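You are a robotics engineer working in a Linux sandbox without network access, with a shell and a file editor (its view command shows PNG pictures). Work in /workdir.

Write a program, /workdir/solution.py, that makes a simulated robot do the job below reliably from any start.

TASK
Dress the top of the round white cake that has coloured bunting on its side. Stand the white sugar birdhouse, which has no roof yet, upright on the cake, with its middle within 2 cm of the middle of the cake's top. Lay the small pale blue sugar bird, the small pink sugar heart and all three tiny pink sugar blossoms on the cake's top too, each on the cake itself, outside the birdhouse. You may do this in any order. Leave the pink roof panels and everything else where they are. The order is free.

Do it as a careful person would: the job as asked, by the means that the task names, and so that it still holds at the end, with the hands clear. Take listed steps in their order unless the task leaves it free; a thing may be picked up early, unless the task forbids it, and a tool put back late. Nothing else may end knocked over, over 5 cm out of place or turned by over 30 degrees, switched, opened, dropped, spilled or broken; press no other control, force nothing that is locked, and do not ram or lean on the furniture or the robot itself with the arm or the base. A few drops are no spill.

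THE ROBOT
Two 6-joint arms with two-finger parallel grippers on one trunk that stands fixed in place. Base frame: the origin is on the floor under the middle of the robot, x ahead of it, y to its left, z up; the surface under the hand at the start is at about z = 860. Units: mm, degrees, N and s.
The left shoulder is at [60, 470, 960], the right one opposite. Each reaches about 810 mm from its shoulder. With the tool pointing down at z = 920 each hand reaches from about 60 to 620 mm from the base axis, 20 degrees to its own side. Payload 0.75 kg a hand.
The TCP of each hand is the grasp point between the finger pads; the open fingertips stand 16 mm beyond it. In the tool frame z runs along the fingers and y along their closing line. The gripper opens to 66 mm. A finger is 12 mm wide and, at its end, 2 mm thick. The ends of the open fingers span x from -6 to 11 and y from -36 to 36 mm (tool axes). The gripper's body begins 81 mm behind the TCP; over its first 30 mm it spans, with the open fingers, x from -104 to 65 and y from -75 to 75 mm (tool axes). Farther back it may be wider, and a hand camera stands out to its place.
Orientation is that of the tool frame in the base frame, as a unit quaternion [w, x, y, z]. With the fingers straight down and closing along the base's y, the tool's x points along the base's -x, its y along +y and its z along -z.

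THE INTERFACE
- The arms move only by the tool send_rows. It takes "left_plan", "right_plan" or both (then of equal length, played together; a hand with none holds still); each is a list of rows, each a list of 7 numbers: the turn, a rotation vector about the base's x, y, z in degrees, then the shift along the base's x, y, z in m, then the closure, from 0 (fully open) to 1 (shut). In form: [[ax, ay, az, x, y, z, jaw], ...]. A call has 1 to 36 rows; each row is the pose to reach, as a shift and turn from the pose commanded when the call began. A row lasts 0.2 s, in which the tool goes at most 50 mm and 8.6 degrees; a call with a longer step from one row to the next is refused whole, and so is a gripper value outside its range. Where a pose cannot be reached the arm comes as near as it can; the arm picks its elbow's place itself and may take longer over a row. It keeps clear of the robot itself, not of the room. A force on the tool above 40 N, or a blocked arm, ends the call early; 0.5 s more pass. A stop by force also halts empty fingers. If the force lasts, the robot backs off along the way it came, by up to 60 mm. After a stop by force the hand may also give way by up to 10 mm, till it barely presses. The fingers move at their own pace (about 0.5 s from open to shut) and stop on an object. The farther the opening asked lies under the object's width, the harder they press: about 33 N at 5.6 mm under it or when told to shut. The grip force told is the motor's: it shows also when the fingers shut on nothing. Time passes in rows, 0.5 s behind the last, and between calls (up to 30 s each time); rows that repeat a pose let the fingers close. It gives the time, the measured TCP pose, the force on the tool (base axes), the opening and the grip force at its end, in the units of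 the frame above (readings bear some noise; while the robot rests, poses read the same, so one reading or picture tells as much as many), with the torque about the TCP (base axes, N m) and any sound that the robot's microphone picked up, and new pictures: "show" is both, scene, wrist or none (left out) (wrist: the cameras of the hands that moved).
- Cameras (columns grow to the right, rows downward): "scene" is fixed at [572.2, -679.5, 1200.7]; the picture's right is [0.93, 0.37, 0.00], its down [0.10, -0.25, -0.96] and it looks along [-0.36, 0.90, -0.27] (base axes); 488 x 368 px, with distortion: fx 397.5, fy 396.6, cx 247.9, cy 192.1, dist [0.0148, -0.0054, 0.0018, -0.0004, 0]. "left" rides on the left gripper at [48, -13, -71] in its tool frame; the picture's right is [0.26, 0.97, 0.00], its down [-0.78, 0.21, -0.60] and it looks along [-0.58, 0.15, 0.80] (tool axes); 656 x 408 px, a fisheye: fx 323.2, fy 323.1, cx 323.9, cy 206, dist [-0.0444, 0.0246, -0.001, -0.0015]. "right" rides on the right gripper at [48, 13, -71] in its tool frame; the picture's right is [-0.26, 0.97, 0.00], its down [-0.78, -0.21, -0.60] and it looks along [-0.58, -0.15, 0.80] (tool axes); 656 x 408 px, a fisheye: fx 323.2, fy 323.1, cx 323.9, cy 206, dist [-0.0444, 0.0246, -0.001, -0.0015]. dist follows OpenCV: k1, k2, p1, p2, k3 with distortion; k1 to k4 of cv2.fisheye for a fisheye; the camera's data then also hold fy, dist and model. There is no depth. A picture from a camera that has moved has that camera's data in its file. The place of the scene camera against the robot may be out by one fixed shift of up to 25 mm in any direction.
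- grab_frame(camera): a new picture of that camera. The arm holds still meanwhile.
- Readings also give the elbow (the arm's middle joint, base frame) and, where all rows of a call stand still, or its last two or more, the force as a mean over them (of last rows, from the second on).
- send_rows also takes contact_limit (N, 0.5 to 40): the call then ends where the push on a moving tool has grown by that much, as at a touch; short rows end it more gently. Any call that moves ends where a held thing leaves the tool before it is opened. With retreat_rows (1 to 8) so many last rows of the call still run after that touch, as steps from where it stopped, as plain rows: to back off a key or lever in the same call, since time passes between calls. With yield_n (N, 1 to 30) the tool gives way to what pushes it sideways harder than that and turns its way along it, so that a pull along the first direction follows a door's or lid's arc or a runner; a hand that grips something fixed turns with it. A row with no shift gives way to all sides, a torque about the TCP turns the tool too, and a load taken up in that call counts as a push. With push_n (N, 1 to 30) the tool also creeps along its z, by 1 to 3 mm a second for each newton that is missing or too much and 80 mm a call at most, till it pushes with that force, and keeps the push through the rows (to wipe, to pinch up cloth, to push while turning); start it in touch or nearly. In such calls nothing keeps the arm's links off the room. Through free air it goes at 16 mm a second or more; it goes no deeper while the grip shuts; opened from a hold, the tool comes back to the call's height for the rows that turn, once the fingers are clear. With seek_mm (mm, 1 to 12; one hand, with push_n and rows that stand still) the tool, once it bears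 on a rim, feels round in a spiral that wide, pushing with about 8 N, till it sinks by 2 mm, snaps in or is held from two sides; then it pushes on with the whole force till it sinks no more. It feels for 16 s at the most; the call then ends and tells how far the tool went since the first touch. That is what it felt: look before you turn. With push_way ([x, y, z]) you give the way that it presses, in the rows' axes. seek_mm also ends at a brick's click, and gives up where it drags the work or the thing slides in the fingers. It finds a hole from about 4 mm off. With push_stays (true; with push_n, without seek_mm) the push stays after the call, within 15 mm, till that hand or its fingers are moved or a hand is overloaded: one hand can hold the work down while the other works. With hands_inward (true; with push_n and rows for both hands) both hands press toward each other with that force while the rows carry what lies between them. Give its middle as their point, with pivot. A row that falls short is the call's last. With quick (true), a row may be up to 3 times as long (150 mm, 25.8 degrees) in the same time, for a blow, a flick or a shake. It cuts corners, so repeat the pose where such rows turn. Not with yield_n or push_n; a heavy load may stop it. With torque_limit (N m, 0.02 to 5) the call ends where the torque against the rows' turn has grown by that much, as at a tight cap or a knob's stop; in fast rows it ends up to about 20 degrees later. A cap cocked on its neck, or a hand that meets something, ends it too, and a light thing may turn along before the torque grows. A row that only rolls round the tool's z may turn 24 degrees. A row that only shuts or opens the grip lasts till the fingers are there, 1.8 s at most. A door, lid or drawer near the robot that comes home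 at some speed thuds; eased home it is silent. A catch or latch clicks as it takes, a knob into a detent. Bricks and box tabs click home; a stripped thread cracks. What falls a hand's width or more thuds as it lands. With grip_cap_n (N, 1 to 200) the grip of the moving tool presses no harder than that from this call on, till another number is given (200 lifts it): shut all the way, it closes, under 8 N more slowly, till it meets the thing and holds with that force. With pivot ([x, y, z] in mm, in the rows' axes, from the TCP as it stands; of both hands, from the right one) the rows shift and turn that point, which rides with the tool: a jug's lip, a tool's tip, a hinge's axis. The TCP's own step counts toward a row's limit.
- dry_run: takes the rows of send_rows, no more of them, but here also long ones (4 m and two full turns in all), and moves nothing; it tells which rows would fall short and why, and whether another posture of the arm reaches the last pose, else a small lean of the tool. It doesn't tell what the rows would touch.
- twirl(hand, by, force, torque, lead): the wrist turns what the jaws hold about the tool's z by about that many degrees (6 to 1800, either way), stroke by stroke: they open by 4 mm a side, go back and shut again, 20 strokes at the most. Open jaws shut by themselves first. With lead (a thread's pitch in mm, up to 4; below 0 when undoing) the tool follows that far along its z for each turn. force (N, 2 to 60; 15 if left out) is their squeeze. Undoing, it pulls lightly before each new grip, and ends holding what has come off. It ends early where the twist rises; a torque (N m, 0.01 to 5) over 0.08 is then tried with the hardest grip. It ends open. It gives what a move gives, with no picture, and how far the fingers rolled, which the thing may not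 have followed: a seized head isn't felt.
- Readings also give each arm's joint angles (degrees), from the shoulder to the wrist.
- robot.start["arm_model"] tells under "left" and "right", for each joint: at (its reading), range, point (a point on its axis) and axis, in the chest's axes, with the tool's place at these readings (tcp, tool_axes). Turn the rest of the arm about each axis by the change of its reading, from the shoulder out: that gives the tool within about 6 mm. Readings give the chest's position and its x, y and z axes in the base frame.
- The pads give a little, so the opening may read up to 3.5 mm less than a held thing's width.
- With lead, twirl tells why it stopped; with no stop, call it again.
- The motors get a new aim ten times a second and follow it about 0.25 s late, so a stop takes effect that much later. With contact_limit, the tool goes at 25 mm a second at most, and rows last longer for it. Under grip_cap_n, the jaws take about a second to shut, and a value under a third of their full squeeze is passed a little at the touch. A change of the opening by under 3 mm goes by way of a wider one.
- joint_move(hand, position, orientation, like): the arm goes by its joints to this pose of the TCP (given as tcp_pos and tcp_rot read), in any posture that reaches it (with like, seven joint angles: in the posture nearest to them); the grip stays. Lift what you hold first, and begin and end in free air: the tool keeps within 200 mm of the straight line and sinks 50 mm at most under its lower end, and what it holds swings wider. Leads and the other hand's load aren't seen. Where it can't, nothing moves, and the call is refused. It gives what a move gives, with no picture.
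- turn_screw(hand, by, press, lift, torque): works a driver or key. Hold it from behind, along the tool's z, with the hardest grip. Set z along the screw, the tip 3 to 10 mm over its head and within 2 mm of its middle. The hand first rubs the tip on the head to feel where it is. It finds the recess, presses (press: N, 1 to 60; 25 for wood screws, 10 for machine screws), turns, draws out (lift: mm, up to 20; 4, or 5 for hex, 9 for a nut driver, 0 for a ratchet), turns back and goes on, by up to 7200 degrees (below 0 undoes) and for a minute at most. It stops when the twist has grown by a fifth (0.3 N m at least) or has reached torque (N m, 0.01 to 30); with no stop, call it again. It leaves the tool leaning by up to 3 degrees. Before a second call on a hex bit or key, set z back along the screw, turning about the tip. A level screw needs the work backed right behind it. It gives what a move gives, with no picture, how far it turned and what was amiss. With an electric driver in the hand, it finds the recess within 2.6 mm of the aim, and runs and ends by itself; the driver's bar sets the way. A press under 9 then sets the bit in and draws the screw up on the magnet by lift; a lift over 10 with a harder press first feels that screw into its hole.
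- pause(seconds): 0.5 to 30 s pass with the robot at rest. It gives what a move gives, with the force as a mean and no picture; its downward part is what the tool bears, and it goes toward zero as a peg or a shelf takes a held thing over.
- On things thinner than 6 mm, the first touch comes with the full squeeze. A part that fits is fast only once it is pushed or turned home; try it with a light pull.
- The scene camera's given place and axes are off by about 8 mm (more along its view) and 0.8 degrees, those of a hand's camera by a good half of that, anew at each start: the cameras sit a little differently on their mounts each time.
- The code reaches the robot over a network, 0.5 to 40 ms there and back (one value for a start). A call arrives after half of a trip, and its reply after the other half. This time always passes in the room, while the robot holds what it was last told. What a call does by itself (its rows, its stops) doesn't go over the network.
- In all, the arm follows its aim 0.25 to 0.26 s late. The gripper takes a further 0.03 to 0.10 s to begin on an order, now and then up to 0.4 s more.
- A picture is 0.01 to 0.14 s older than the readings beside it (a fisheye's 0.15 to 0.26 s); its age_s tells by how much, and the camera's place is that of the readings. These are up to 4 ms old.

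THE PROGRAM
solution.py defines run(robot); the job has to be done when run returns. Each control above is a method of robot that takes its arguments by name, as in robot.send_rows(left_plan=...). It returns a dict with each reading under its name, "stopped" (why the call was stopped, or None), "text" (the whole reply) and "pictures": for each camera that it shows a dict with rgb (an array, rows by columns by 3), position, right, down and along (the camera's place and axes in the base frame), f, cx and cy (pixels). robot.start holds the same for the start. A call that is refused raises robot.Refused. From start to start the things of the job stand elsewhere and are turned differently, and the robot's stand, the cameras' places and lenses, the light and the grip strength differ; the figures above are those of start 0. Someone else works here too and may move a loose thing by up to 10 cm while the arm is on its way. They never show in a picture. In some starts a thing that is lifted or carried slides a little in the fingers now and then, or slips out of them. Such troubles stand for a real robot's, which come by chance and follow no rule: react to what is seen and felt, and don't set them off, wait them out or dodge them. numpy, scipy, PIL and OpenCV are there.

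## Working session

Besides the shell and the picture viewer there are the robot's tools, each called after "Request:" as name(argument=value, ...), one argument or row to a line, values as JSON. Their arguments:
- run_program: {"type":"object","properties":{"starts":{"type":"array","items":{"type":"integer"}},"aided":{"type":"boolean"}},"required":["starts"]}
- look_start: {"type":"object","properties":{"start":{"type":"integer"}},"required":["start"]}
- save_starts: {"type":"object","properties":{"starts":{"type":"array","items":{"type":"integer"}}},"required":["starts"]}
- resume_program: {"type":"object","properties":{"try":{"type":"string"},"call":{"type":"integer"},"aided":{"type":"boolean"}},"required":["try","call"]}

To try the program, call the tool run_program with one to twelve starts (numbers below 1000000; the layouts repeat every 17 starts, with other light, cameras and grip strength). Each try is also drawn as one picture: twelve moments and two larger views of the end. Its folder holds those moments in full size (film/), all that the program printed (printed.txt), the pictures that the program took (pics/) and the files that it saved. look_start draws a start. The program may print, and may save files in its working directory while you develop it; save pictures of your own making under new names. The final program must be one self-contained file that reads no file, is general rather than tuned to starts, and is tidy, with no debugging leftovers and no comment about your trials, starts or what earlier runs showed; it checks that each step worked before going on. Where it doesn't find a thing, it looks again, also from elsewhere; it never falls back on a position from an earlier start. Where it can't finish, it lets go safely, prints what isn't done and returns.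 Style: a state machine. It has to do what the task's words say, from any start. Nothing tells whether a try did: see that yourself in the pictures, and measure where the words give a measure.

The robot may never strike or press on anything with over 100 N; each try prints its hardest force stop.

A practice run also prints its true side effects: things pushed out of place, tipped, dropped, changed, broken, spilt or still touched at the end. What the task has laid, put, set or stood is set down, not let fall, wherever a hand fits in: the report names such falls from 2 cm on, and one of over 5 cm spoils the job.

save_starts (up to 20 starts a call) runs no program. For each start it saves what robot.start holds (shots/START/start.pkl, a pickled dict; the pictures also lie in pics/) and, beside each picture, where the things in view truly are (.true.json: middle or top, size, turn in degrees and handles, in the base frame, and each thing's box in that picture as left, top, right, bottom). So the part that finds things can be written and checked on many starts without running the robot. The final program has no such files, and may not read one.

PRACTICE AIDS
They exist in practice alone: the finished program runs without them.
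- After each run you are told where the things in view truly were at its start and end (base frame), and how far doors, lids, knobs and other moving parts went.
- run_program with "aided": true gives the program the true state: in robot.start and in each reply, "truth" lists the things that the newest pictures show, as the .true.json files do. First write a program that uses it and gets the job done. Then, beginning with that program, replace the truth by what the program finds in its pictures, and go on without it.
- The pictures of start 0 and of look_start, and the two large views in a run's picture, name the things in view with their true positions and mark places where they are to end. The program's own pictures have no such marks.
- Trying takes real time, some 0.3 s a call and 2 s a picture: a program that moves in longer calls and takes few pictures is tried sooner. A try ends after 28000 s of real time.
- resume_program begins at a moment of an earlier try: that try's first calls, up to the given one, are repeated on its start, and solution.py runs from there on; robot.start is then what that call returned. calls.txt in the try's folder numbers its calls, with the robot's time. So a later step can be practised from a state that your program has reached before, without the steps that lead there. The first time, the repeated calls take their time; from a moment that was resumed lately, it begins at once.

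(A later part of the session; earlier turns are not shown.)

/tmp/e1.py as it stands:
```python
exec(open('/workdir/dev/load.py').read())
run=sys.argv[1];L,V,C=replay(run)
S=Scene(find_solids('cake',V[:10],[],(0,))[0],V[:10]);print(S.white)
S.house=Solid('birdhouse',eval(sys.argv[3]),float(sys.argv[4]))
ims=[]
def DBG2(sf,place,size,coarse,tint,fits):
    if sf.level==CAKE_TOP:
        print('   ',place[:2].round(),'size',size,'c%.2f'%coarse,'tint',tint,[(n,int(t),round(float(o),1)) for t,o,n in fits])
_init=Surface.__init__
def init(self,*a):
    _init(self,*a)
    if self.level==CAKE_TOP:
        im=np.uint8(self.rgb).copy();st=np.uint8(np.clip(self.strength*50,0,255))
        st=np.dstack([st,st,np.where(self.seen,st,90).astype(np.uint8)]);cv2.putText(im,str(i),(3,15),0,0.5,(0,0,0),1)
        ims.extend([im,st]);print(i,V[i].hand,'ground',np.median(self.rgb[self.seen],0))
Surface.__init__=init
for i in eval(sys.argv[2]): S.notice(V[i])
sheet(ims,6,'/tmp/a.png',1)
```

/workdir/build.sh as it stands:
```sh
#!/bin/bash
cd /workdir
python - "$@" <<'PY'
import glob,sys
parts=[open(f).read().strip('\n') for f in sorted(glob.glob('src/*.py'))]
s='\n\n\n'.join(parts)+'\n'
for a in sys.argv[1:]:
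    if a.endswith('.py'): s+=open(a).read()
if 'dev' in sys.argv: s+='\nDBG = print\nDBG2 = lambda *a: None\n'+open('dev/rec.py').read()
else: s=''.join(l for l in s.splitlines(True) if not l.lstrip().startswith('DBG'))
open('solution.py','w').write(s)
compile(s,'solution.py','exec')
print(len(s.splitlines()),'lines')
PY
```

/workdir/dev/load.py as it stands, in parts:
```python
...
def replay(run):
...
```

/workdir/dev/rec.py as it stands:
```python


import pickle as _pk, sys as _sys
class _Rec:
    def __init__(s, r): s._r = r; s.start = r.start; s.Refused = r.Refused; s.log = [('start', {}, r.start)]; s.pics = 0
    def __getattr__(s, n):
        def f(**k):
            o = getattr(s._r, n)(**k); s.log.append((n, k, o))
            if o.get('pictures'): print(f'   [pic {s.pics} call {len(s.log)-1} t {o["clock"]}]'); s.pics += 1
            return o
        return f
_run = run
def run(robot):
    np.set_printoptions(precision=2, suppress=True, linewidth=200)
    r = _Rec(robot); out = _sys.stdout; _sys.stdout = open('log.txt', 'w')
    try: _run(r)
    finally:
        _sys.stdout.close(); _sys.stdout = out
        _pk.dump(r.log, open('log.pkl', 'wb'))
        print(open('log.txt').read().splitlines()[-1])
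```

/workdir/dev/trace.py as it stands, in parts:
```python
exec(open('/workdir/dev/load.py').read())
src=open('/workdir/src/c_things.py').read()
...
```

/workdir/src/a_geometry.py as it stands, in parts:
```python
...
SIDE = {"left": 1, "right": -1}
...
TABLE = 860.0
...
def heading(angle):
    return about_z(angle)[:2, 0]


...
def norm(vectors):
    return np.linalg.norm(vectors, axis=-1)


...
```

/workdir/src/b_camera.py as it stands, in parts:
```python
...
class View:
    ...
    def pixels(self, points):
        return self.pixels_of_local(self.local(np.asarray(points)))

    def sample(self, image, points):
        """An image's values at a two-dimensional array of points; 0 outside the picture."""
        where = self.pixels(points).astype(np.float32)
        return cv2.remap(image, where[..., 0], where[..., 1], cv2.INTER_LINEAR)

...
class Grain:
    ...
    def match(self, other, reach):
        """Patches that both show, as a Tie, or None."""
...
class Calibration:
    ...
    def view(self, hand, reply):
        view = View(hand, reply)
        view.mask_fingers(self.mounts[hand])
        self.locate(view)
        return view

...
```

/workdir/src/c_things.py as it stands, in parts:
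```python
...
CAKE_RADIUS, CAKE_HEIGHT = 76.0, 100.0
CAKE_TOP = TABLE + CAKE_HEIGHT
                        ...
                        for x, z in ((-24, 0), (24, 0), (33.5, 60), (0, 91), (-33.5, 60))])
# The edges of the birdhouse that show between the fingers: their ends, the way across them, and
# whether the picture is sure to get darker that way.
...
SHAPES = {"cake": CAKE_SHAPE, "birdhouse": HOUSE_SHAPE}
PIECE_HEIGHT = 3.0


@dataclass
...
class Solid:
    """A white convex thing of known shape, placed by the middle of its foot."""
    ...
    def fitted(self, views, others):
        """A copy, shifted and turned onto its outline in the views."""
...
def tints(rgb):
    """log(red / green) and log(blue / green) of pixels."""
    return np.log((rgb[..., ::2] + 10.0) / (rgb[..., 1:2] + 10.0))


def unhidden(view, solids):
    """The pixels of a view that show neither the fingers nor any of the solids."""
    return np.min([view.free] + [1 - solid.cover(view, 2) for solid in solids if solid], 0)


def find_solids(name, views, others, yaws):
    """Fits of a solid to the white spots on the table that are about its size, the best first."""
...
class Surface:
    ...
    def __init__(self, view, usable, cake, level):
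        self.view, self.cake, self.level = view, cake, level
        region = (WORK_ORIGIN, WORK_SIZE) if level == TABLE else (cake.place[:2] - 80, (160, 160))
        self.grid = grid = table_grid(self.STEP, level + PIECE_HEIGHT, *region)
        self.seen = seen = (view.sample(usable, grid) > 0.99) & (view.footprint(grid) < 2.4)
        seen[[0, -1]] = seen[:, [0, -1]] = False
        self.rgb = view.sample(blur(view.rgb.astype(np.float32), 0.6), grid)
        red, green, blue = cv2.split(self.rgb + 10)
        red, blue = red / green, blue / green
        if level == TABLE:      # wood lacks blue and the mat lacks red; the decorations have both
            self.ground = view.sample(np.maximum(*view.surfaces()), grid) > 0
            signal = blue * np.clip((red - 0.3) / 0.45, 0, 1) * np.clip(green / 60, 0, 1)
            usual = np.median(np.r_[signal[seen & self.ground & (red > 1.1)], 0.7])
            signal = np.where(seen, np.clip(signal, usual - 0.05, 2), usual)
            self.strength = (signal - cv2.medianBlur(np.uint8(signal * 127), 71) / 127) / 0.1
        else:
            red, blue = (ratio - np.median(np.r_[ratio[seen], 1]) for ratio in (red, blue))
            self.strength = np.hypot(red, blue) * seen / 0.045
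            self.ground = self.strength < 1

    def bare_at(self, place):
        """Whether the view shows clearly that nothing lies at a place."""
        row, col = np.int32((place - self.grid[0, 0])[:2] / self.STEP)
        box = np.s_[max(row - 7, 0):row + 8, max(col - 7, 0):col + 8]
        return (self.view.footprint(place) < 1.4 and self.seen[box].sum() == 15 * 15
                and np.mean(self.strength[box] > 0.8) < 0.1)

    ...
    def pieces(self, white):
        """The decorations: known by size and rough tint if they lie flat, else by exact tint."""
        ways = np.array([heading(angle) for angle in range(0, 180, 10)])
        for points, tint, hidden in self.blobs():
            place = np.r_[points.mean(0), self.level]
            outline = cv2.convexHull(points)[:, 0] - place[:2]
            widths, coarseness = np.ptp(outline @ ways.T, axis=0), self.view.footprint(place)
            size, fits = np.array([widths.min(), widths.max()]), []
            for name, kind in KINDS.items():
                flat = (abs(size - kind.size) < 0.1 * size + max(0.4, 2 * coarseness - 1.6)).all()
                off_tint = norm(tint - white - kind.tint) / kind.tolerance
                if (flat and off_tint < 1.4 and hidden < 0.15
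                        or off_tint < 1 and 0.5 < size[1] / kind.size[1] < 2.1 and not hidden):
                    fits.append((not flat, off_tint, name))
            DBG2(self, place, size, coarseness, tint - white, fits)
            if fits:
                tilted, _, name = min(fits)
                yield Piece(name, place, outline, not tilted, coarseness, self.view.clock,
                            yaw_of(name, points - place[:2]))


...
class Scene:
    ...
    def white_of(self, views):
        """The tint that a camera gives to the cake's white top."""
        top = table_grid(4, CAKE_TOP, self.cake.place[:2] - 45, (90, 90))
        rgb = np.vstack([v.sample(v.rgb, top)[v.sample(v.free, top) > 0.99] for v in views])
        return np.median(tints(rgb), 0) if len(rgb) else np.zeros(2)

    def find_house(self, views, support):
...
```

View /tmp/a.png

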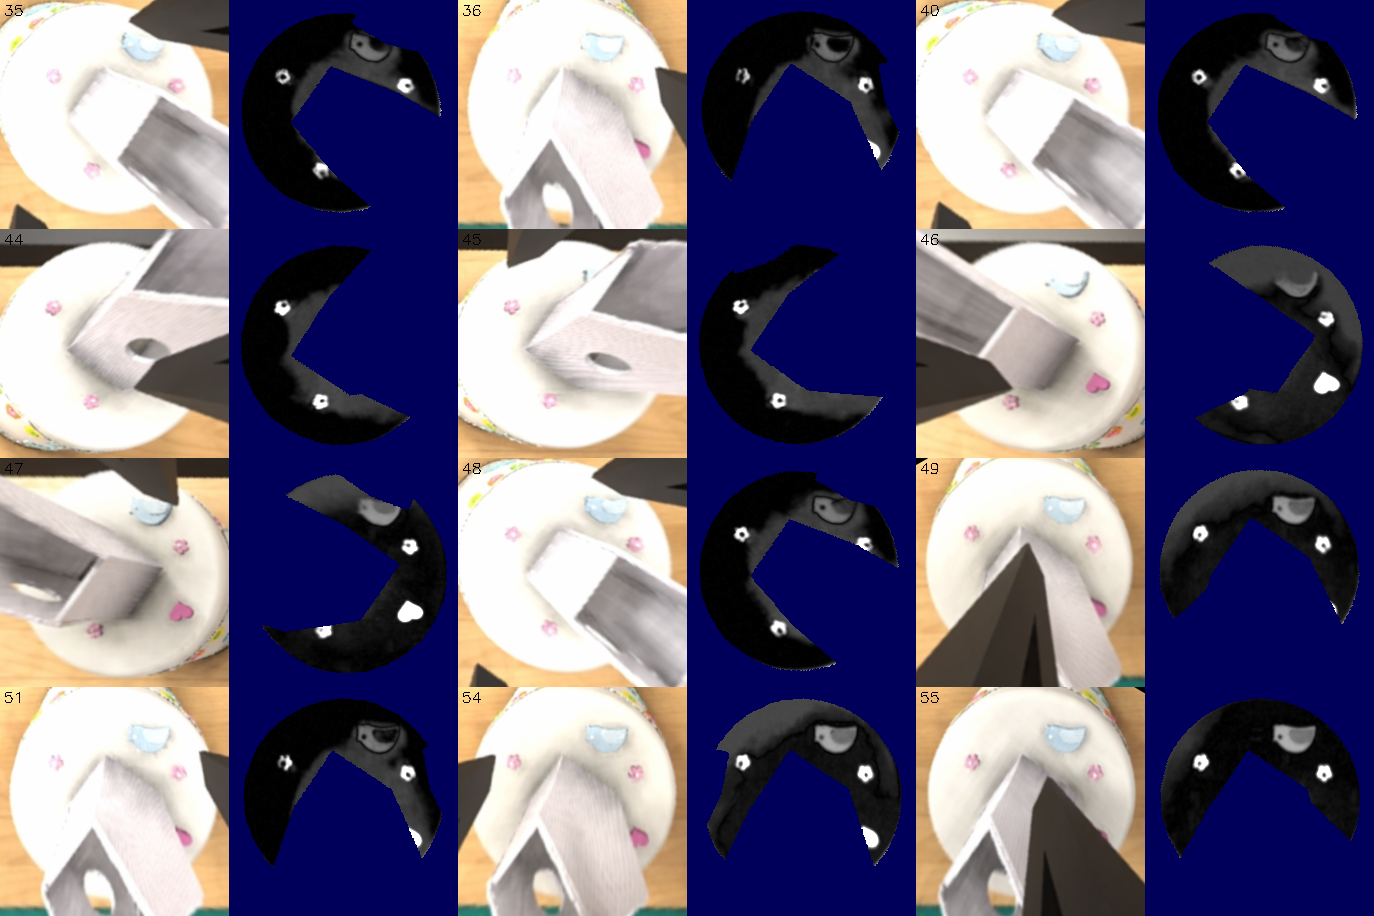

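```bash
cd /workdir; cp -r src /tmp/src_029; cat > /tmp/edit2.py <<'E'
import glob
F={f:open(f).read() for f in sorted(glob.glob('/workdir/src/*.py'))}
def rep(old,new):
    hits=[f for f in F if old in F[f]]
    assert len(hits)==1 and F[hits[0]].count(old)==1,(old,hits)
    F[hits[0]]=F[hits[0]].replace(old,new)
rep('''            red, blue = (ratio - np.median(np.r_[ratio[seen], 1]) for ratio in (red, blue))
            self.strength = np.hypot(red, blue) * seen / 0.045
''','''            self.strength = norm(tints(self.rgb) - tints(self.icing())) * seen / 0.045
''')
rep('''        red, green, blue = cv2.split(self.rgb + 10)
        red, blue = red / green, blue / green
        if level == TABLE:      # wood lacks blue and the mat lacks red; the decorations have both
''','''        if level == TABLE:      # wood lacks blue and the mat lacks red; the decorations have both
            red, green, blue = cv2.split(self.rgb + 10)
            red, blue = red / green, blue / green
''')
rep('''    def bare_at(self, place):''','''    def icing(self):
        """The colour that bare icing would have at each point; a glare bleaches it."""
        red, blue = usual_tint(self.rgb[self.seen])
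        white = np.exp([red, 0, blue])
        gain = (self.rgb + 10)[..., [white.argmin()]] / white.min()
        return np.minimum(gain * white - 10, 255)

    def bare_at(self, place):''')
rep('''def unhidden(view, solids):''','''def usual_tint(rgb):
    """The median tint of pixels, without the overexposed ones if enough others remain."""
    sound = rgb.max(-1) < GLARE
    return np.median(np.vstack([tints(rgb[sound] if sound.sum() > 0.15 * len(rgb) else rgb),
                                np.zeros(2)]), 0)


def unhidden(view, solids):''')
rep('''PIECE_HEIGHT = 3.0
''','''PIECE_HEIGHT = 3.0
GLARE = 248                                     # from this value on a pixel counts as overexposed
''')
rep('''        rgb = np.vstack([v.sample(v.rgb, top)[v.sample(v.free, top) > 0.99] for v in views])
        return np.median(tints(rgb), 0) if len(rgb) else np.zeros(2)
''','''        return usual_tint(np.vstack([v.sample(v.rgb, top)[v.sample(v.free, top) > 0.99]
                                     for v in views]))
''')
for f,s in F.items(): open(f,'w').write(s)
E
python /tmp/edit2.py; cat > /tmp/e2.py <<'E'
# on-cake detection, old source against new
import re,ast,sys,glob,collections
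exec(open('/workdir/dev/load.py').read())
OLD=dict(globals());exec(compile(open('/tmp/src_029/c_things.py').read(),'old','exec'),OLD)
tot=collections.Counter()
for run in sys.argv[1:]:
    L,V,C=replay(run);log=open(f'/workdir/runs/{run}/log.txt').read().split('\n')
    cake=find_solids('cake',V[:10],[],(0,))[0];cnt=collections.Counter();notes=[]
    W={}
    for tag,G in (('old',OLD),('new',globals())):
        S=G['Scene'].__new__(G['Scene']);S.cake=cake;W[tag]={h:S.white_of([v for v in V[:10] if v.hand==h]) for h in SIDE}
    state=''
    for k,l in enumerate(log):
        if re.match(r'[a-z_]+ ',l): state=l.split()[0]
        if '[pic' not in l or state not in('verify','inspect'): continue
        i=int(l.split()[1]);v=V[i]
        p=next((x for x in log[k:] if x.startswith('   pieces')),None)
        if not p or 'house None' in p: continue
        P=[q for q in ast.literal_eval(p[10:p.index(' house')]) if q[1][2]>900]
        hp,cp=(np.array(x.split(),float) for x in re.findall(r'(?:house|cake) \[(.*?)\]',p))
        m=re.match(r'   house fit \[.*\] (-?\d+)',log[k+1]);house=Solid('birdhouse',hp,float(m[1]) if m else 55);ck=Solid('cake',cp)
        f=ck.fitted([v],[house])
        if f.support>0.5 and f.sighted>70: ck=f
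        if hp[2]>900:
            f=house.fitted([v],[ck])
            if f.support>.66: house=f
        rim=ck.place+[[*(71*heading(a)),CAKE_HEIGHT] for a in range(0,360,6)]
        top=cv2.fillPoly(np.zeros_like(v.free),[np.int32(np.round(v.pixels(rim)))],1)*unhidden(v,[house] if hp[2]>900 else [])
        got={}
        for tag,G in (('old',OLD),('new',globals())):
            sf=G['Surface'](v,top,ck,CAKE_TOP);got[tag]=[]
            for n in sf.pieces(W[tag][v.hand]):
                true=any(q[0]==n.name and norm(n.place-q[1])<11 for q in P)
                key='false' if not true else 'flat' if n.flat else 'tilted' if n.coarseness<0.9 else 'vague'
                cnt[tag,key]+=1;got[tag].append(n.name[:2]+key[:2])
            cnt[tag,'bare']+=sum(sf.bare_at(np.array(q[1])) for q in P)
        if any(x[2:] in('fa','ti') for x in got['new']) or len(got['new'])<len(got['old']): notes.append(f"{i}:{'+'.join(got['old'])}>{'+'.join(got['new'])}")
    tot+=cnt
    print(run,*(' '.join(str(cnt[t,k]) for k in('flat','vague','tilted','false','bare'))+' |' for t in('old','new')),'dW',max(norm(W['old'][h]-W['new'][h]) for h in SIDE).round(2),*notes,flush=True)
print(sorted(tot.items()))
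E
export OMP_NUM_THREADS=1; python /tmp/e2.py $(cd runs; ls -d 028_*) > /tmp/o1 2>&1 & python /tmp/e2.py $(cd runs; ls -d 029_*) > /tmp/o2 2>&1; wait; cat /tmp/o1 /tmp/o2 | cut -c1-330
```

```text
028_start39 22 0 0 0 0 | 22 0 0 0 0 | dW 0.0
028_start40 20 0 0 0 0 | 20 0 0 0 0 | dW 0.0
028_start42 20 0 0 0 0 | 20 0 0 0 0 | dW 0.0
028_start43 21 0 0 0 0 | 21 0 0 0 0 | dW 0.0
028_start45 19 0 0 0 0 | 19 0 0 0 0 | dW 0.0
028_start46 21 0 0 0 0 | 21 0 0 0 0 | dW 0.0
028_start48 20 0 0 0 0 | 20 0 0 0 0 | dW 0.0
028_start49 28 0 0 0 0 | 27 0 0 0 0 | dW 0.0 49:blfl+blfl+blfl>blfl+blfl
028_start50 19 0 0 0 0 | 19 0 0 0 0 | dW 0.0
028_start51 19 0 0 0 0 | 19 0 0 0 0 | dW 0.0
028_start53 20 0 0 0 0 | 20 0 0 0 0 | dW 0.0
028_start54 17 0 0 0 0 | 17 0 0 0 0 | dW 0.0
[(('new', 'flat'), 245), (('old', 'flat'), 246)]
029_start109 18 0 0 0 0 | 20 0 0 0 0 | dW 0.0
029_start55 22 0 0 0 0 | 22 0 0 0 0 | dW 0.0
029_start60 16 0 0 0 0 | 16 0 0 0 0 | dW 0.0
029_start64 21 0 0 0 0 | 21 0 0 0 0 | dW 0.0
029_start66 19 0 0 0 0 | 19 0 0 0 0 | dW 0.0
029_start69 18 0 0 0 0 | 18 0 0 0 0 | dW 0.0
029_start78 17 0 0 0 0 | 17 0 0 0 0 | dW 0.06
029_start81 17 0 0 0 0 | 19 0 0 0 0 | dW 0.0
029_start83 20 0 1 0 0 | 20 0 1 0 0 | dW 0.0 25:blfl+blfl+blti>blfl+blfl+blti
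029_start86 15 0 0 0 0 | 15 0 0 0 0 | dW 0.0
029_start92 21 0 0 0 0 | 22 0 0 0 0 | dW 0.01
029_start95 29 0 6 0 0 | 35 1 4 0 0 | dW 0.0 35:biti+blti+blfl>biti+blti+blfl 36:biti>biti 40:biti+blfl>biti+blfl
[(('new', 'flat'), 244), (('new', 'tilted'), 5), (('new', 'vague'), 1), (('old', 'flat'), 233), (('old', 'tilted'), 7)]
```

```bash
cd /workdir; grep -A4 'pic 25 ' runs/029_start83/log.txt | cut -c1-330;  python /tmp/e1.py 029_start83 "[25]" "(452,-305,860)" 0;  cp /tmp/a.png /tmp/b.png; python /tmp/e1.py 029_start95 "[35,36,44,45,51]" "(345,-4,960)" 55; python -c "
import cv2,numpy as np
a=cv2.imread('/tmp/a.png');b=cv2.imread('/tmp/b.png');cv2.imwrite('/tmp/a.png',np.vstack([a,b]))"
```

```text
   [pic 25 call 106 t 286.0]
   house fit [ 111.77 -304.95    0.  ] 0 84 0.86
choose blossom [ 318.  -44. 1020.   40.    0.]
   pieces [('bird', [373.0, 110.0, 860.0], 1), ('heart', [318.0, 42.0, 960.0], 1), ('blossom', [293.0, 7.0, 960.0], 1), ('blossom', [379.0, -25.0, 960.0], 1), ('blossom', [316.0, -43.0, 960.0], 1)] house [ 454.79 -306.34  860.  ] cake [343.02  -1.39 860.  ]
approach bird [ 318.  -44. 1020.   40.    0.]
{'left': array([ 0.04, -0.02]), 'right': array([0., 0.])}
25 right ground [254.72 254.68 254.66]
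    [293.   7.] size [ 9.8  10.93] c0.58 tint [0.27 0.15] [('blossom', 0, 0.3)]
    [316. -43.] size [ 9.65 10.41] c0.52 tint [0.21 0.15] [('blossom', 0, 0.3)]
    [377. -25.] size [ 7.7  10.48] c0.73 tint [0.14 0.12] [('blossom', 1, 0.9)]
{'left': array([ 0.  , -0.06]), 'right': array([0., 0.])}
35 right ground [254.67 254.61 254.52]
    [298.  11.] size [13.52 26.31] c0.89 tint [-0.09  0.05] [('bird', 1, 0.5)]
    [317.   4.] size [44.36 86.01] c0.90 tint [ 0.03 -0.05] []
    [317. -48.] size [ 8.61 10.41] c0.72 tint [0.13 0.09] [('blossom', 1, 1.0)]
    [382. -21.] size [ 9.67 10.85] c0.99 tint [0.19 0.09] []
36 right ground [254.62 254.57 254.42]
    [297.  14.] size [13.87 25.44] c0.75 tint [-0.09  0.02] [('bird', 1, 0.9)]
    [300.  31.] size [ 5.66 20.41] c0.78 tint [ 0.02 -0.06] []
    [334.  31.] size [35.58 95.9 ] c0.91 tint [ 0.03 -0.05] []
    [325. -26.] size [ 7.01 43.17] c0.84 tint [ 0.03 -0.04] []
    [316. -45.] size [8.4  9.89] c0.82 tint [0.12 0.08] []
44 right ground [254.67 254.61 254.49]
45 right ground [254.63 254.59 254.44]
    [322. -47.] size [ 9.1  10.71] c0.78 tint [0.22 0.1 ] [('blossom', 0, 0.2)]
    [388. -21.] size [ 9.8  10.48] c0.82 tint [0.2 0.1] [('blossom', 0, 0.3)]
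51 right ground [254.59 254.56 254.4 ]
    [302.  18.] size [19.6 30.5] c0.77 tint [-0.09  0.04] [('bird', 0, 0.6)]
    [318. -44.] size [ 9.1  10.71] c0.82 tint [0.17 0.09] [('blossom', 0, 0.7)]
    [326.  41.] size [ 9.8  10.83] c0.89 tint [0.22 0.1 ] [('blossom', 0, 0.2)]
    [371.  47.] size [ 4.36 12.24] c1.12 tint [0.52 0.28] []
```

View /tmp/a.png

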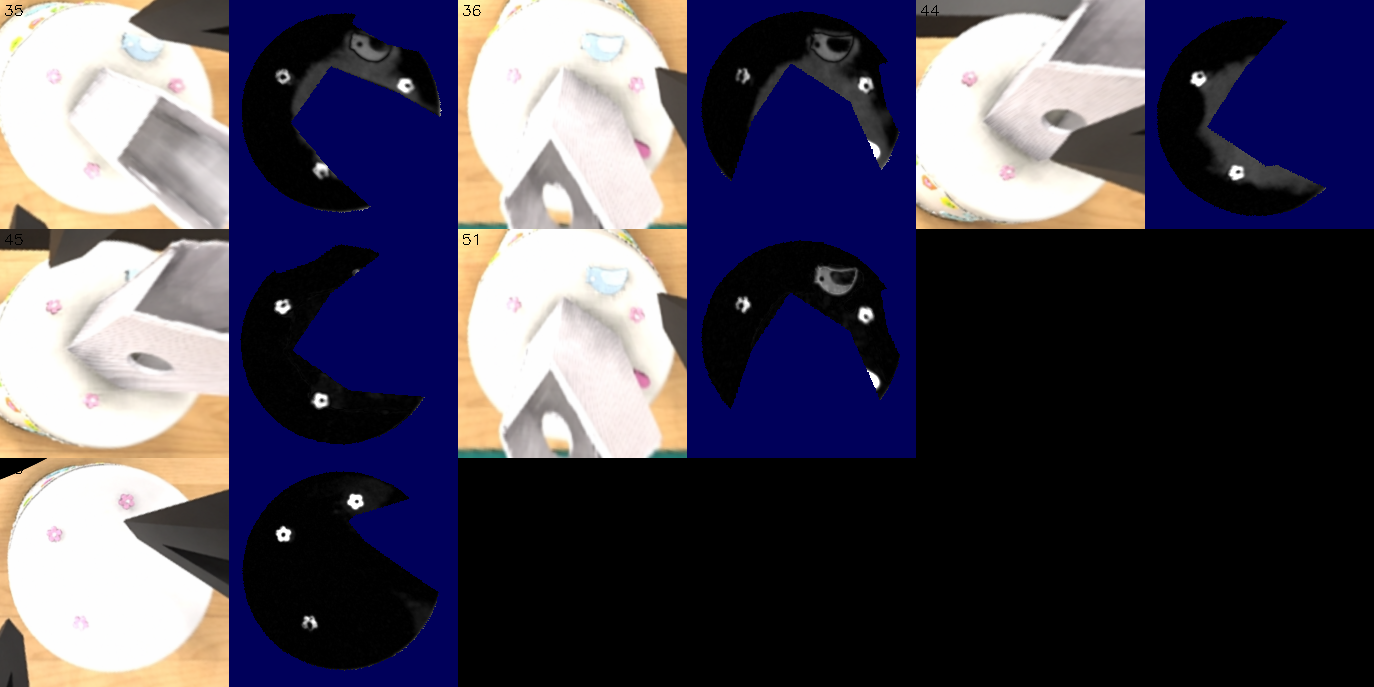

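```bash
cd /workdir; cat > /tmp/edit3.py <<'E'
import glob
F={f:open(f).read() for f in sorted(glob.glob('/workdir/src/*.py'))}
def rep(old,new):
    hits=[f for f in F if old in F[f]]
    assert len(hits)==1 and F[hits[0]].count(old)==1,(old,hits)
    F[hits[0]]=F[hits[0]].replace(old,new)
rep('''    """The median tint of pixels, without the overexposed ones if enough others remain."""
    sound = rgb.max(-1) < GLARE
    return np.median(np.vstack([tints(rgb[sound] if sound.sum() > 0.15 * len(rgb) else rgb),
                                np.zeros(2)]), 0)
''','''    """The median tint of pixels, without the overexposed ones if enough others remain."""
    if not len(rgb):
        return np.zeros(2)
    tint = tints(rgb)
    sound = (rgb.max(-1) < GLARE) & (norm(tint - np.median(tint, 0)) < 0.2)
    return np.median(tint[sound] if sound.mean() > 0.04 else tint, 0)
''')
rep('''        ways = np.array([heading(angle) for angle in range(0, 180, 10)])
''','''        ways = np.array([heading(angle) for angle in range(0, 180, 10)])
        glaring = (self.rgb.min(-1) > GLARE)[self.seen].sum() > 0.25 * self.seen.sum()
''')
rep('''                tilted, _, name = min(fits)
''','''                tilted, _, name = min(fits)
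                if tilted and glaring:      # its pale parts may just be washed out
                    coarseness = np.inf
''')
for f,s in F.items(): open(f,'w').write(s)
E
python /tmp/edit3.py; export OMP_NUM_THREADS=1; python /tmp/e2.py $(cd runs; ls -d 028_* 023_*) > /tmp/o1 2>&1 & python /tmp/e2.py $(cd runs; ls -d 029_* 021_*) > /tmp/o2 2>&1; wait; cat /tmp/o1 /tmp/o2 | grep -v -E '^0\S+ ([0-9]+) 0 0 0 0 \| \1 0 0 0 0 \| dW 0.0$' | cut -c1-330
```

```text
023_start21 21 0 0 0 0 | 21 0 0 0 0 | dW 0.01
023_start22 23 0 0 0 0 | 24 0 0 0 0 | dW 0.0
023_start33 20 0 1 0 0 | 21 0 0 0 0 | dW 0.0
023_start34 21 0 0 0 0 | 21 0 0 0 0 | dW 0.01
028_start49 28 0 0 0 0 | 27 0 0 0 0 | dW 0.0 49:blfl+blfl+blfl>blfl+blfl
[(('new', 'flat'), 488), (('old', 'flat'), 487), (('old', 'tilted'), 1)]
021_start30 21 0 0 0 0 | 22 0 0 0 0 | dW 0.0
021_start32 37 1 1 0 0 | 38 1 0 0 0 | dW 0.01
021_start61 19 0 0 0 0 | 21 1 1 0 0 | dW 0.01 28:hefl>blti+blfl+hefl
029_start109 18 0 0 0 0 | 20 0 0 0 0 | dW 0.02
029_start78 17 0 0 0 0 | 17 0 0 0 0 | dW 0.06
029_start81 17 0 0 0 0 | 19 0 0 0 0 | dW 0.06
029_start83 20 0 1 0 0 | 20 1 0 0 0 | dW 0.01
029_start92 21 0 0 0 0 | 22 0 0 0 0 | dW 0.01
029_start95 29 0 6 0 0 | 44 4 0 0 0 | dW 0.03
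[(('new', 'flat'), 514), (('new', 'tilted'), 1), (('new', 'vague'), 7), (('old', 'flat'), 490), (('old', 'tilted'), 8), (('old', 'vague'), 1)]
```

```bash
cd /workdir; cat > /tmp/e3.py <<'E'
exec(open('/workdir/dev/load.py').read())
OLD=dict(globals());exec(compile(open('/tmp/src_029/c_things.py').read(),'old','exec'),OLD)
for run in sys.argv[1:]:
    L,V,C=replay(run);V=V[:10];cake=find_solids('cake',V,[],(0,))[0]
    for tag,G in (('old',OLD),('new',globals())):
        rec={}
        def D(sf,place,size,c,tint,fits):
            if fits and not min(fits)[0]: rec.setdefault((sf.view.hand[0],min(fits)[2][:2]),[]).append(min(fits)[1])
        G['DBG2']=D;S=G['Scene'](cake,V)
        print(run,tag,S.white['left'],S.white['right'],len(S.pieces),*(f'{k[0]}{k[1]}:{len(v)}/{np.mean(v):.2f}' for k,v in sorted(rec.items())))
E
python /tmp/e3.py 029_start{78,81,95,109}; grep -A3 'pic 28 ' runs/021_start61/log.txt | cut -c1-300; python /tmp/e1.py 021_start61 "[28]" "(452,-305,860)" 0
```

```text
029_start78 old [ 0.03 -0.02] [ 0.   -0.02] 5 lbi:4/0.30 lbl:5/0.34 lhe:3/0.15 rbl:4/0.46 rhe:1/0.40
029_start78 new [ 0.04 -0.03] [ 0.05 -0.04] 5 lbi:4/0.15 lbl:5/0.31 lhe:3/0.09 rbl:4/0.45 rhe:1/0.18
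029_start81 old [0. 0.] [0.02 0.01] 5 lbi:2/0.71 lbl:5/0.39 lhe:4/0.41 rbl:8/0.22 rhe:1/0.05
029_start81 new [-0.    0.07] [0.02 0.01] 5 lbi:2/0.21 lbl:5/0.29 lhe:4/0.13 rbl:8/0.22 rhe:1/0.05
029_start95 old [ 0.   -0.06] [0. 0.] 5 lbi:4/0.58 lbl:5/0.51 lhe:3/0.25 rbl:4/0.72 rhe:1/0.46
029_start95 new [ 0.03 -0.07] [0. 0.] 5 lbi:4/0.18 lbl:5/0.45 lhe:3/0.09 rbl:4/0.72 rhe:1/0.46
029_start109 old [ 0.02 -0.04] [ 0.02 -0.02] 5 lbi:4/0.50 lbl:4/0.35 lhe:2/0.45 rbl:2/0.18 rhe:1/0.24
029_start109 new [ 0.04 -0.04] [ 0.02 -0.02] 5 lbi:4/0.19 lbl:4/0.26 lhe:2/0.46 rbl:2/0.18 rhe:1/0.24
   [pic 28 call 122 t 304.1]
   house fit [  11.62 -230.34    0.  ] -1 0 0.0
   [pic 29 call 123 t 307.1]
   house fit [  11.97 -233.08    0.  ] -2 29 0.71
{'left': array([ 0.06, -0.03]), 'right': array([ 0.  , -0.01])}
28 right ground [254.74 248.25 235.32]
    [299. -11.] size [32.41 47.25] c0.61 tint [ 0.07 -0.04] []
    [365.  38.] size [11.2  13.46] c0.80 tint [0.27 0.09] [('blossom', 1, 0.4)]
    [367. -48.] size [ 9.67 10.48] c0.51 tint [0.24 0.11] [('blossom', 0, 0.1)]
    [390. -16.] size [13.58 16.34] c0.62 tint [0.38 0.27] [('heart', 0, 0.6)]
    [405.  23.] size [ 3.82 14.41] c0.81 tint [ 0.08 -0.04] []
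```

View /tmp/a.png

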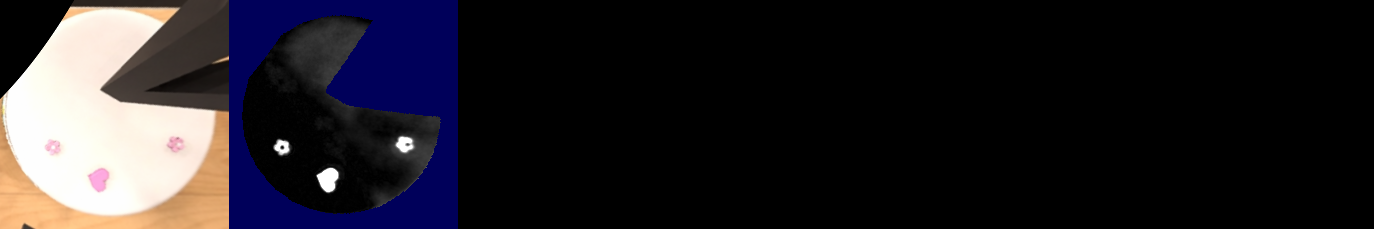

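```bash
cd /workdir; ./build.sh; awk 'length>100{print FNR": "length": "$0}' solution.py; ./build.sh dev; cp -r src /tmp/src_030
```

```text
1820 lines
1858 lines
```

Request:
run_program(
  starts=[1003,2017,3150,4444,5291,6006,7345,8120,9871,10502,11777,12345],
)

```text
start 1003: the program ran to its end; ended at 414 s after 161 calls; force stops 0; side effects: none; picture: runs/030_start1003/film.png
truly, at the start (base frame, mm): sugar bird middle [503.0, 207.0, 862.0], turned 102.0 degrees; display cake top top [340.0, 0.0, 960.0], turned -90.0 degrees; sugar blossom middle [454.0, -238.0, 862.0], turned 72.0 degrees; sugar blossom middle [373.0, -131.0, 862.0], turned 65.0 degrees; sugar blossom middle [403.0, 236.0, 862.0], turned 31.0 degrees; sugar heart middle [427.0, 162.0, 861.0], turned -27.0 degrees; sugar birdhouse middle [329.0, -240.0, 905.0], turned 0.0 degrees; display cake middle [340.0, 0.0, 910.0], turned -90.0 degrees
truly, at the end (base frame, mm): sugar bird middle [302.0, 25.0, 962.0], turned -75.0 degrees; display cake top top [340.0, 0.0, 960.0], turned -90.0 degrees; sugar blossom middle [312.0, -43.0, 962.0], turned 23.0 degrees; sugar blossom middle [389.0, 0.0, 962.0], turned 12.0 degrees; sugar heart middle [364.0, 43.0, 961.0], turned -88.0 degrees; sugar birdhouse middle [339.0, 1.0, 1005.0], turned 61.0 degrees
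truly, parts that move: plunger button slides from 0 (shut) to 5 (open) mm: -0 at the start, -0 to -0 on the way, -0 at the end; turntable plate turns from 0 (shut) to 360 (open) degrees: -0 at the start, -0 to -0 on the way, -0 at the end
The cake is dressed.

start 2017: the program ran to its end; ended at 432 s after 164 calls; force stops 0; side effects: none; picture: runs/030_start2017/film.png
truly, at the start (base frame, mm): sugar bird middle [361.0, 203.0, 862.0], turned 71.0 degrees; display cake top top [340.0, 0.0, 960.0], turned -90.0 degrees; sugar blossom middle [509.0, 223.0, 862.0], turned -70.0 degrees; sugar heart middle [312.0, 205.0, 861.0], turned -156.0 degrees; sugar birdhouse middle [437.0, -265.0, 905.0], turned 0.0 degrees; display cake middle [340.0, 0.0, 910.0], turned -90.0 degrees; sugar perch middle [602.0, 245.0, 880.0], turned -90.0 degrees; sugar roof panel middle [642.0, -153.0, 877.0], turned -84.0 degrees
truly, at the end (base frame, mm): sugar bird middle [308.0, 24.0, 962.0], turned -76.0 degrees; display cake top top [340.0, 0.0, 960.0], turned -90.0 degrees; sugar blossom middle [317.0, -45.0, 962.0], turned 100.0 degrees; sugar blossom middle [389.0, 0.0, 962.0], turned -97.0 degrees; sugar heart middle [368.0, 43.0, 961.0], turned 15.0 degrees; sugar birdhouse middle [343.0, -2.0, 1005.0], turned 56.0 degrees
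truly, parts that move: plunger button slides from 0 (shut) to 5 (open) mm: -0 at the start, -0 to -0 on the way, -0 at the end; turntable plate turns from 0 (shut) to 360 (open) degrees: -0 at the start, -0 to -0 on the way, -0 at the end; kitchen scale tare button slides from 0 (shut) to 2 (open) mm: -0 at the start, -0 to -0 on the way, -0 at the end
The cake is dressed.

start 3150: the program ran to its end; ended at 409 s after 158 calls; force stops 0; side effects: none; picture: runs/030_start3150/film.png
truly, at the start (base frame, mm): sugar bird middle [441.0, 184.0, 862.0], turned 24.0 degrees; display cake top top [340.0, 0.0, 960.0], turned -90.0 degrees; sugar blossom middle [372.0, -265.0, 862.0], turned -46.0 degrees; sugar blossom middle [364.0, -200.0, 862.0], turned -42.0 degrees; sugar heart middle [384.0, 134.0, 861.0], turned -142.0 degrees; sugar birdhouse middle [401.0, -160.0, 905.0], turned 0.0 degrees; display cake middle [340.0, 0.0, 910.0], turned -90.0 degrees
truly, at the end (base frame, mm): sugar bird middle [305.0, 28.0, 962.0], turned -74.0 degrees; display cake top top [340.0, 1.0, 960.0], turned -90.0 degrees; sugar blossom middle [314.0, -42.0, 962.0], turned -48.0 degrees; sugar blossom middle [372.0, -34.0, 962.0], turned -47.0 degrees; sugar blossom middle [363.0, 46.0, 962.0], turned 136.0 degrees; sugar heart middle [388.0, 1.0, 961.0], turned -84.0 degrees; sugar birdhouse middle [335.0, 3.0, 1005.0], turned 61.0 degrees
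truly, parts that move: plunger button slides from 0 (shut) to 5 (open) mm: -0 at the start, -0 to -0 on the way, -0 at the end; turntable plate turns from 0 (shut) to 360 (open) degrees: -0 at the start, -0 to -0 on the way, -0 at the end
The cake is dressed.

start 4444: the program ran to its end; ended at 490 s after 193 calls; force stops 0; side effects: none; picture: runs/030_start4444/film.png
truly, at the start (base frame, mm): sugar bird middle [423.0, 131.0, 862.0], turned -25.0 degrees; display cake top top [340.0, 0.0, 960.0], turned -90.0 degrees; sugar blossom middle [243.0, -71.0, 862.0], turned -93.0 degrees; sugar blossom middle [480.0, 241.0, 862.0], turned -19.0 degrees; sugar heart middle [259.0, 153.0, 861.0], turned -172.0 degrees; sugar birdhouse middle [459.0, -151.0, 905.0], turned 0.0 degrees; display cake middle [340.0, 0.0, 910.0], turned -90.0 degrees; sugar perch middle [602.0, 245.0, 880.0], turned -90.0 degrees; drying pad middle [635.0, 195.0, 869.0], turned -94.0 degrees; sugar disc middle [660.0, 197.0, 876.0], turned -90.0 degrees
truly, at the end (base frame, mm): sugar bird middle [296.0, 14.0, 962.0], turned -76.0 degrees; display cake top top [340.0, 0.0, 960.0], turned -90.0 degrees; sugar blossom middle [316.0, -44.0, 962.0], turned -135.0 degrees; sugar blossom middle [326.0, 46.0, 962.0], turned 1.0 degrees; sugar heart middle [366.0, 44.0, 961.0], turned 15.0 degrees; sugar birdhouse middle [341.0, -3.0, 1005.0], turned 45.0 degrees
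truly, parts that move: plunger button slides from 0 (shut) to 5 (open) mm: -0 at the start, -0 to -0 on the way, -0 at the end; turntable plate turns from 0 (shut) to 360 (open) degrees: -0 at the start, -0 to -0 on the way, -0 at the end
The cake is dressed.

start 5291: the program ran to its end; ended at 457 s after 174 calls; force stops 0; side effects: none; picture: runs/030_start5291/film.png
truly, at the start (base frame, mm): sugar bird middle [422.0, 124.0, 862.0], turned 33.0 degrees; display cake top top [340.0, 0.0, 960.0], turned -90.0 degrees; sugar blossom middle [301.0, -209.0, 862.0], turned 55.0 degrees; sugar blossom middle [512.0, 257.0, 862.0], turned -107.0 degrees; sugar heart middle [263.0, 134.0, 861.0], turned -84.0 degrees; sugar birdhouse middle [441.0, -316.0, 905.0], turned 0.0 degrees; display cake middle [340.0, 0.0, 910.0], turned -90.0 degrees; sugar perch middle [602.0, 245.0, 880.0], turned -90.0 degrees
truly, at the end (base frame, mm): sugar bird middle [305.0, 27.0, 962.0], turned -75.0 degrees; display cake top top [339.0, 0.0, 960.0], turned -90.0 degrees; sugar blossom middle [364.0, -45.0, 962.0], turned 59.0 degrees; sugar blossom middle [315.0, -43.0, 962.0], turned 92.0 degrees; sugar blossom middle [363.0, 44.0, 962.0], turned -152.0 degrees; sugar heart middle [389.0, -1.0, 961.0], turned -84.0 degrees; sugar birdhouse middle [342.0, -1.0, 1005.0], turned 60.0 degrees
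truly, parts that move: plunger button slides from 0 (shut) to 5 (open) mm: -0 at the start, -0 to -0 on the way, -0 at the end; turntable plate turns from 0 (shut) to 360 (open) degrees: -0 at the start, -0 to -0 on the way, -0 at the end
The cake is dressed.

start 6006: the program ran to its end; ended at 419 s after 163 calls; force stops 0; side effects: none; picture: runs/030_start6006/film.png
truly, at the start (base frame, mm): sugar bird middle [441.0, 184.0, 862.0], turned 24.0 degrees; display cake top top [340.0, 0.0, 960.0], turned -90.0 degrees; sugar blossom middle [372.0, -265.0, 862.0], turned -46.0 degrees; sugar blossom middle [364.0, -200.0, 862.0], turned -43.0 degrees; sugar heart middle [384.0, 134.0, 861.0], turned -142.0 degrees; sugar birdhouse middle [401.0, -160.0, 905.0], turned 0.0 degrees; display cake middle [340.0, 0.0, 910.0], turned -90.0 degrees; sugar roof panel middle [642.0, -153.0, 877.0], turned -84.0 degrees; drying pad middle [645.0, -195.0, 869.0], turned -87.0 degrees; sugar roof panel middle [648.0, -237.0, 877.0], turned -93.0 degrees
truly, at the end (base frame, mm): sugar bird middle [306.0, 28.0, 962.0], turned -75.0 degrees; display cake top top [340.0, 0.0, 960.0], turned -90.0 degrees; sugar blossom middle [313.0, -43.0, 962.0], turned -47.0 degrees; sugar blossom middle [370.0, -36.0, 962.0], turned -48.0 degrees; sugar blossom middle [365.0, 45.0, 962.0], turned 136.0 degrees; sugar heart middle [388.0, 1.0, 961.0], turned -84.0 degrees; sugar birdhouse middle [337.0, 3.0, 1005.0], turned 61.0 degrees
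truly, parts that move: plunger button slides from 0 (shut) to 5 (open) mm: -0 at the start, -0 to -0 on the way, -0 at the end; turntable plate turns from 0 (shut) to 360 (open) degrees: -0 at the start, -0 to -0 on the way, -0 at the end
The cake is dressed.

start 7345: the program ran to its end; ended at 476 s after 182 calls; force stops 0; side effects: none; picture: runs/030_start7345/film.png
truly, at the start (base frame, mm): sugar bird middle [363.0, 326.0, 862.0], turned 58.0 degrees; display cake top top [340.0, 50.0, 960.0], turned -90.0 degrees; sugar blossom middle [235.0, -180.0, 862.0], turned 166.0 degrees; sugar blossom middle [296.0, -180.0, 862.0], turned -172.0 degrees; sugar blossom middle [409.0, 167.0, 862.0], turned 37.0 degrees; sugar heart middle [332.0, 160.0, 861.0], turned 104.0 degrees; sugar birdhouse middle [387.0, -236.0, 905.0], turned 0.0 degrees; display cake middle [340.0, 50.0, 910.0], turned -90.0 degrees; drying pad middle [635.0, 245.0, 869.0], turned -94.0 degrees; sugar disc middle [660.0, 247.0, 876.0], turned -90.0 degrees; sugar roof panel middle [642.0, -103.0, 877.0], turned -84.0 degrees
truly, at the end (base frame, mm): sugar bird middle [297.0, 59.0, 962.0], turned -76.0 degrees; display cake top top [341.0, 50.0, 960.0], turned -89.0 degrees; sugar blossom middle [317.0, 91.0, 962.0], turned -156.0 degrees; sugar blossom middle [313.0, 7.0, 962.0], turned -120.0 degrees; sugar birdhouse middle [340.0, 54.0, 1005.0], turned 60.0 degrees
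truly, parts that move: plunger button slides from 0 (shut) to 5 (open) mm: -0 at the start, -0 to -0 on the way, -0 at the end; turntable plate turns from 0 (shut) to 360 (open) degrees: -0 at the start, -0 to -0 on the way, -0 at the end
The cake is dressed.

start 8120: the program ran to its end; ended at 417 s after 160 calls; force stops 0; side effects: none; picture: runs/030_start8120/film.png
truly, at the start (base frame, mm): sugar bird middle [361.0, 203.0, 862.0], turned 71.0 degrees; display cake top top [340.0, 0.0, 960.0], turned -90.0 degrees; sugar blossom middle [495.0, -107.0, 862.0], turned 126.0 degrees; sugar blossom middle [441.0, -133.0, 862.0], turned 41.0 degrees; sugar heart middle [312.0, 205.0, 861.0], turned -156.0 degrees; sugar birdhouse middle [437.0, -265.0, 905.0], turned 0.0 degrees; display cake middle [340.0, 0.0, 910.0], turned -90.0 degrees; sugar roof panel middle [642.0, -153.0, 877.0], turned -84.0 degrees
truly, at the end (base frame, mm): sugar bird middle [304.0, 27.0, 962.0], turned -75.0 degrees; display cake top top [339.0, 0.0, 960.0], turned -90.0 degrees; sugar blossom middle [314.0, -43.0, 962.0], turned 42.0 degrees; sugar blossom middle [388.0, -1.0, 962.0], turned -96.0 degrees; sugar heart middle [365.0, 42.0, 961.0], turned 15.0 degrees; sugar birdhouse middle [335.0, 2.0, 1005.0], turned 61.0 degrees
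truly, parts that move: plunger button slides from 0 (shut) to 5 (open) mm: -0 at the start, -0 to -0 on the way, -0 at the end; turntable plate turns from 0 (shut) to 360 (open) degrees: -0 at the start, -0 to -0 on the way, -0 at the end
The cake is dressed.

start 9871: the program ran to its end; ended at 411 s after 165 calls; force stops 0; side effects: none; picture: runs/030_start9871/film.png
truly, at the start (base frame, mm): sugar bird middle [361.0, 203.0, 862.0], turned 71.0 degrees; display cake top top [340.0, 0.0, 960.0], turned -90.0 degrees; sugar blossom middle [441.0, -133.0, 862.0], turned 41.0 degrees; sugar blossom middle [509.0, 223.0, 862.0], turned -70.0 degrees; sugar heart middle [312.0, 205.0, 861.0], turned -156.0 degrees; sugar birdhouse middle [437.0, -265.0, 905.0], turned 0.0 degrees; display cake middle [340.0, 0.0, 910.0], turned -90.0 degrees; sugar perch middle [602.0, 245.0, 880.0], turned -90.0 degrees
truly, at the end (base frame, mm): sugar bird middle [289.0, 11.0, 962.0], turned 121.0 degrees; display cake top top [339.0, 0.0, 960.0], turned -90.0 degrees; sugar blossom middle [314.0, -43.0, 962.0], turned 48.0 degrees; sugar blossom middle [361.0, 41.0, 962.0], turned -96.0 degrees; sugar heart middle [313.0, 45.0, 961.0], turned 96.0 degrees; sugar birdhouse middle [338.0, 0.0, 1005.0], turned 60.0 degrees
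truly, parts that move: plunger button slides from 0 (shut) to 5 (open) mm: -0 at the start, -0 to -0 on the way, -0 at the end; turntable plate turns from 0 (shut) to 360 (open) degrees: -0 at the start, -0 to -0 on the way, -0 at the end
The cake is dressed.

start 10502: the program ran to its end; ended at 465 s after 179 calls; force stops 0; side effects: none; picture: runs/030_start10502/film.png
truly, at the start (base frame, mm): sugar bird middle [510.0, 203.0, 862.0], turned 162.0 degrees; display cake top top [340.0, 0.0, 960.0], turned -90.0 degrees; sugar blossom middle [471.0, -271.0, 862.0], turned -32.0 degrees; sugar blossom middle [428.0, 307.0, 862.0], turned -81.0 degrees; sugar heart middle [434.0, 107.0, 861.0], turned -122.0 degrees; sugar birdhouse middle [481.0, -163.0, 905.0], turned 0.0 degrees; display cake middle [340.0, 0.0, 910.0], turned -90.0 degrees
truly, at the end (base frame, mm): sugar bird middle [293.0, 22.0, 962.0], turned 125.0 degrees; display cake top top [340.0, 0.0, 960.0], turned -90.0 degrees; sugar blossom middle [363.0, -45.0, 962.0], turned -84.0 degrees; sugar blossom middle [315.0, -44.0, 962.0], turned -48.0 degrees; sugar blossom middle [389.0, -2.0, 962.0], turned -132.0 degrees; sugar heart middle [363.0, 46.0, 961.0], turned -59.0 degrees; sugar birdhouse middle [342.0, -1.0, 1005.0], turned 61.0 degrees
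truly, parts that move: plunger button slides from 0 (shut) to 5 (open) mm: -0 at the start, -0 to -0 on the way, -0 at the end; turntable plate turns from 0 (shut) to 360 (open) degrees: -0 at the start, -0 to -0 on the way, -0 at the end
The cake is dressed.

start 11777: the program ran to its end; ended at 530 s after 204 calls; force stops 0; side effects: none; picture: runs/030_start11777/film.png
truly, at the start (base frame, mm): sugar bird middle [510.0, 203.0, 862.0], turned 162.0 degrees; display cake top top [340.0, 0.0, 960.0], turned -90.0 degrees; sugar blossom middle [471.0, -271.0, 862.0], turned -32.0 degrees; sugar blossom middle [428.0, 307.0, 862.0], turned -81.0 degrees; sugar heart middle [434.0, 107.0, 861.0], turned -122.0 degrees; sugar birdhouse middle [481.0, -163.0, 905.0], turned 0.0 degrees; display cake middle [340.0, 0.0, 910.0], turned -90.0 degrees
truly, at the end (base frame, mm): sugar bird middle [296.0, 20.0, 962.0], turned 124.0 degrees; display cake top top [341.0, -1.0, 960.0], turned -90.0 degrees; sugar blossom middle [363.0, -45.0, 962.0], turned -84.0 degrees; sugar blossom middle [315.0, -45.0, 962.0], turned -48.0 degrees; sugar blossom middle [390.0, -1.0, 962.0], turned -131.0 degrees; sugar heart middle [366.0, 45.0, 961.0], turned -78.0 degrees; sugar birdhouse middle [341.0, -2.0, 1005.0], turned 60.0 degrees
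truly, parts that move: plunger button slides from 0 (shut) to 5 (open) mm: -0 at the start, -0 to -0 on the way, -0 at the end; turntable plate turns from 0 (shut) to 360 (open) degrees: -0 at the start, -0 to -0 on the way, -0 at the end; kitchen scale tare button slides from 0 (shut) to 2 (open) mm: -0 at the start, -0 to -0 on the way, -0 at the end
The cake is dressed.

start 12345: the program ran to its end; ended at 404 s after 156 calls; force stops 0; side effects: none; picture: runs/030_start12345/film.png
truly, at the start (base frame, mm): sugar bird middle [464.0, 319.0, 862.0], turned 65.0 degrees; display cake top top [340.0, 50.0, 960.0], turned -90.0 degrees; sugar blossom middle [386.0, -229.0, 862.0], turned 106.0 degrees; sugar blossom middle [462.0, -161.0, 862.0], turned -64.0 degrees; sugar blossom middle [457.0, 284.0, 862.0], turned 14.0 degrees; sugar heart middle [346.0, 281.0, 861.0], turned -48.0 degrees; sugar birdhouse middle [374.0, -83.0, 905.0], turned 0.0 degrees; display cake middle [340.0, 50.0, 910.0], turned -90.0 degrees; drying pad middle [635.0, 245.0, 869.0], turned -94.0 degrees; sugar roof panel middle [642.0, -103.0, 877.0], turned -84.0 degrees
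truly, at the end (base frame, mm): sugar bird middle [296.0, 55.0, 962.0], turned -76.0 degrees; display cake top top [342.0, 48.0, 960.0], turned -90.0 degrees; sugar blossom middle [316.0, 4.0, 962.0], turned 132.0 degrees; sugar blossom middle [388.0, 47.0, 962.0], turned -24.0 degrees; sugar heart middle [315.0, 93.0, 961.0], turned -58.0 degrees; sugar birdhouse middle [341.0, 56.0, 1005.0], turned -114.0 degrees
truly, parts that move: plunger button slides from 0 (shut) to 5 (open) mm: -0 at the start, -0 to -0 on the way, -0 at the end; turntable plate turns from 0 (shut) to 360 (open) degrees: -0 at the start, -0 to -0 on the way, -0 at the end
The cake is dressed.
```

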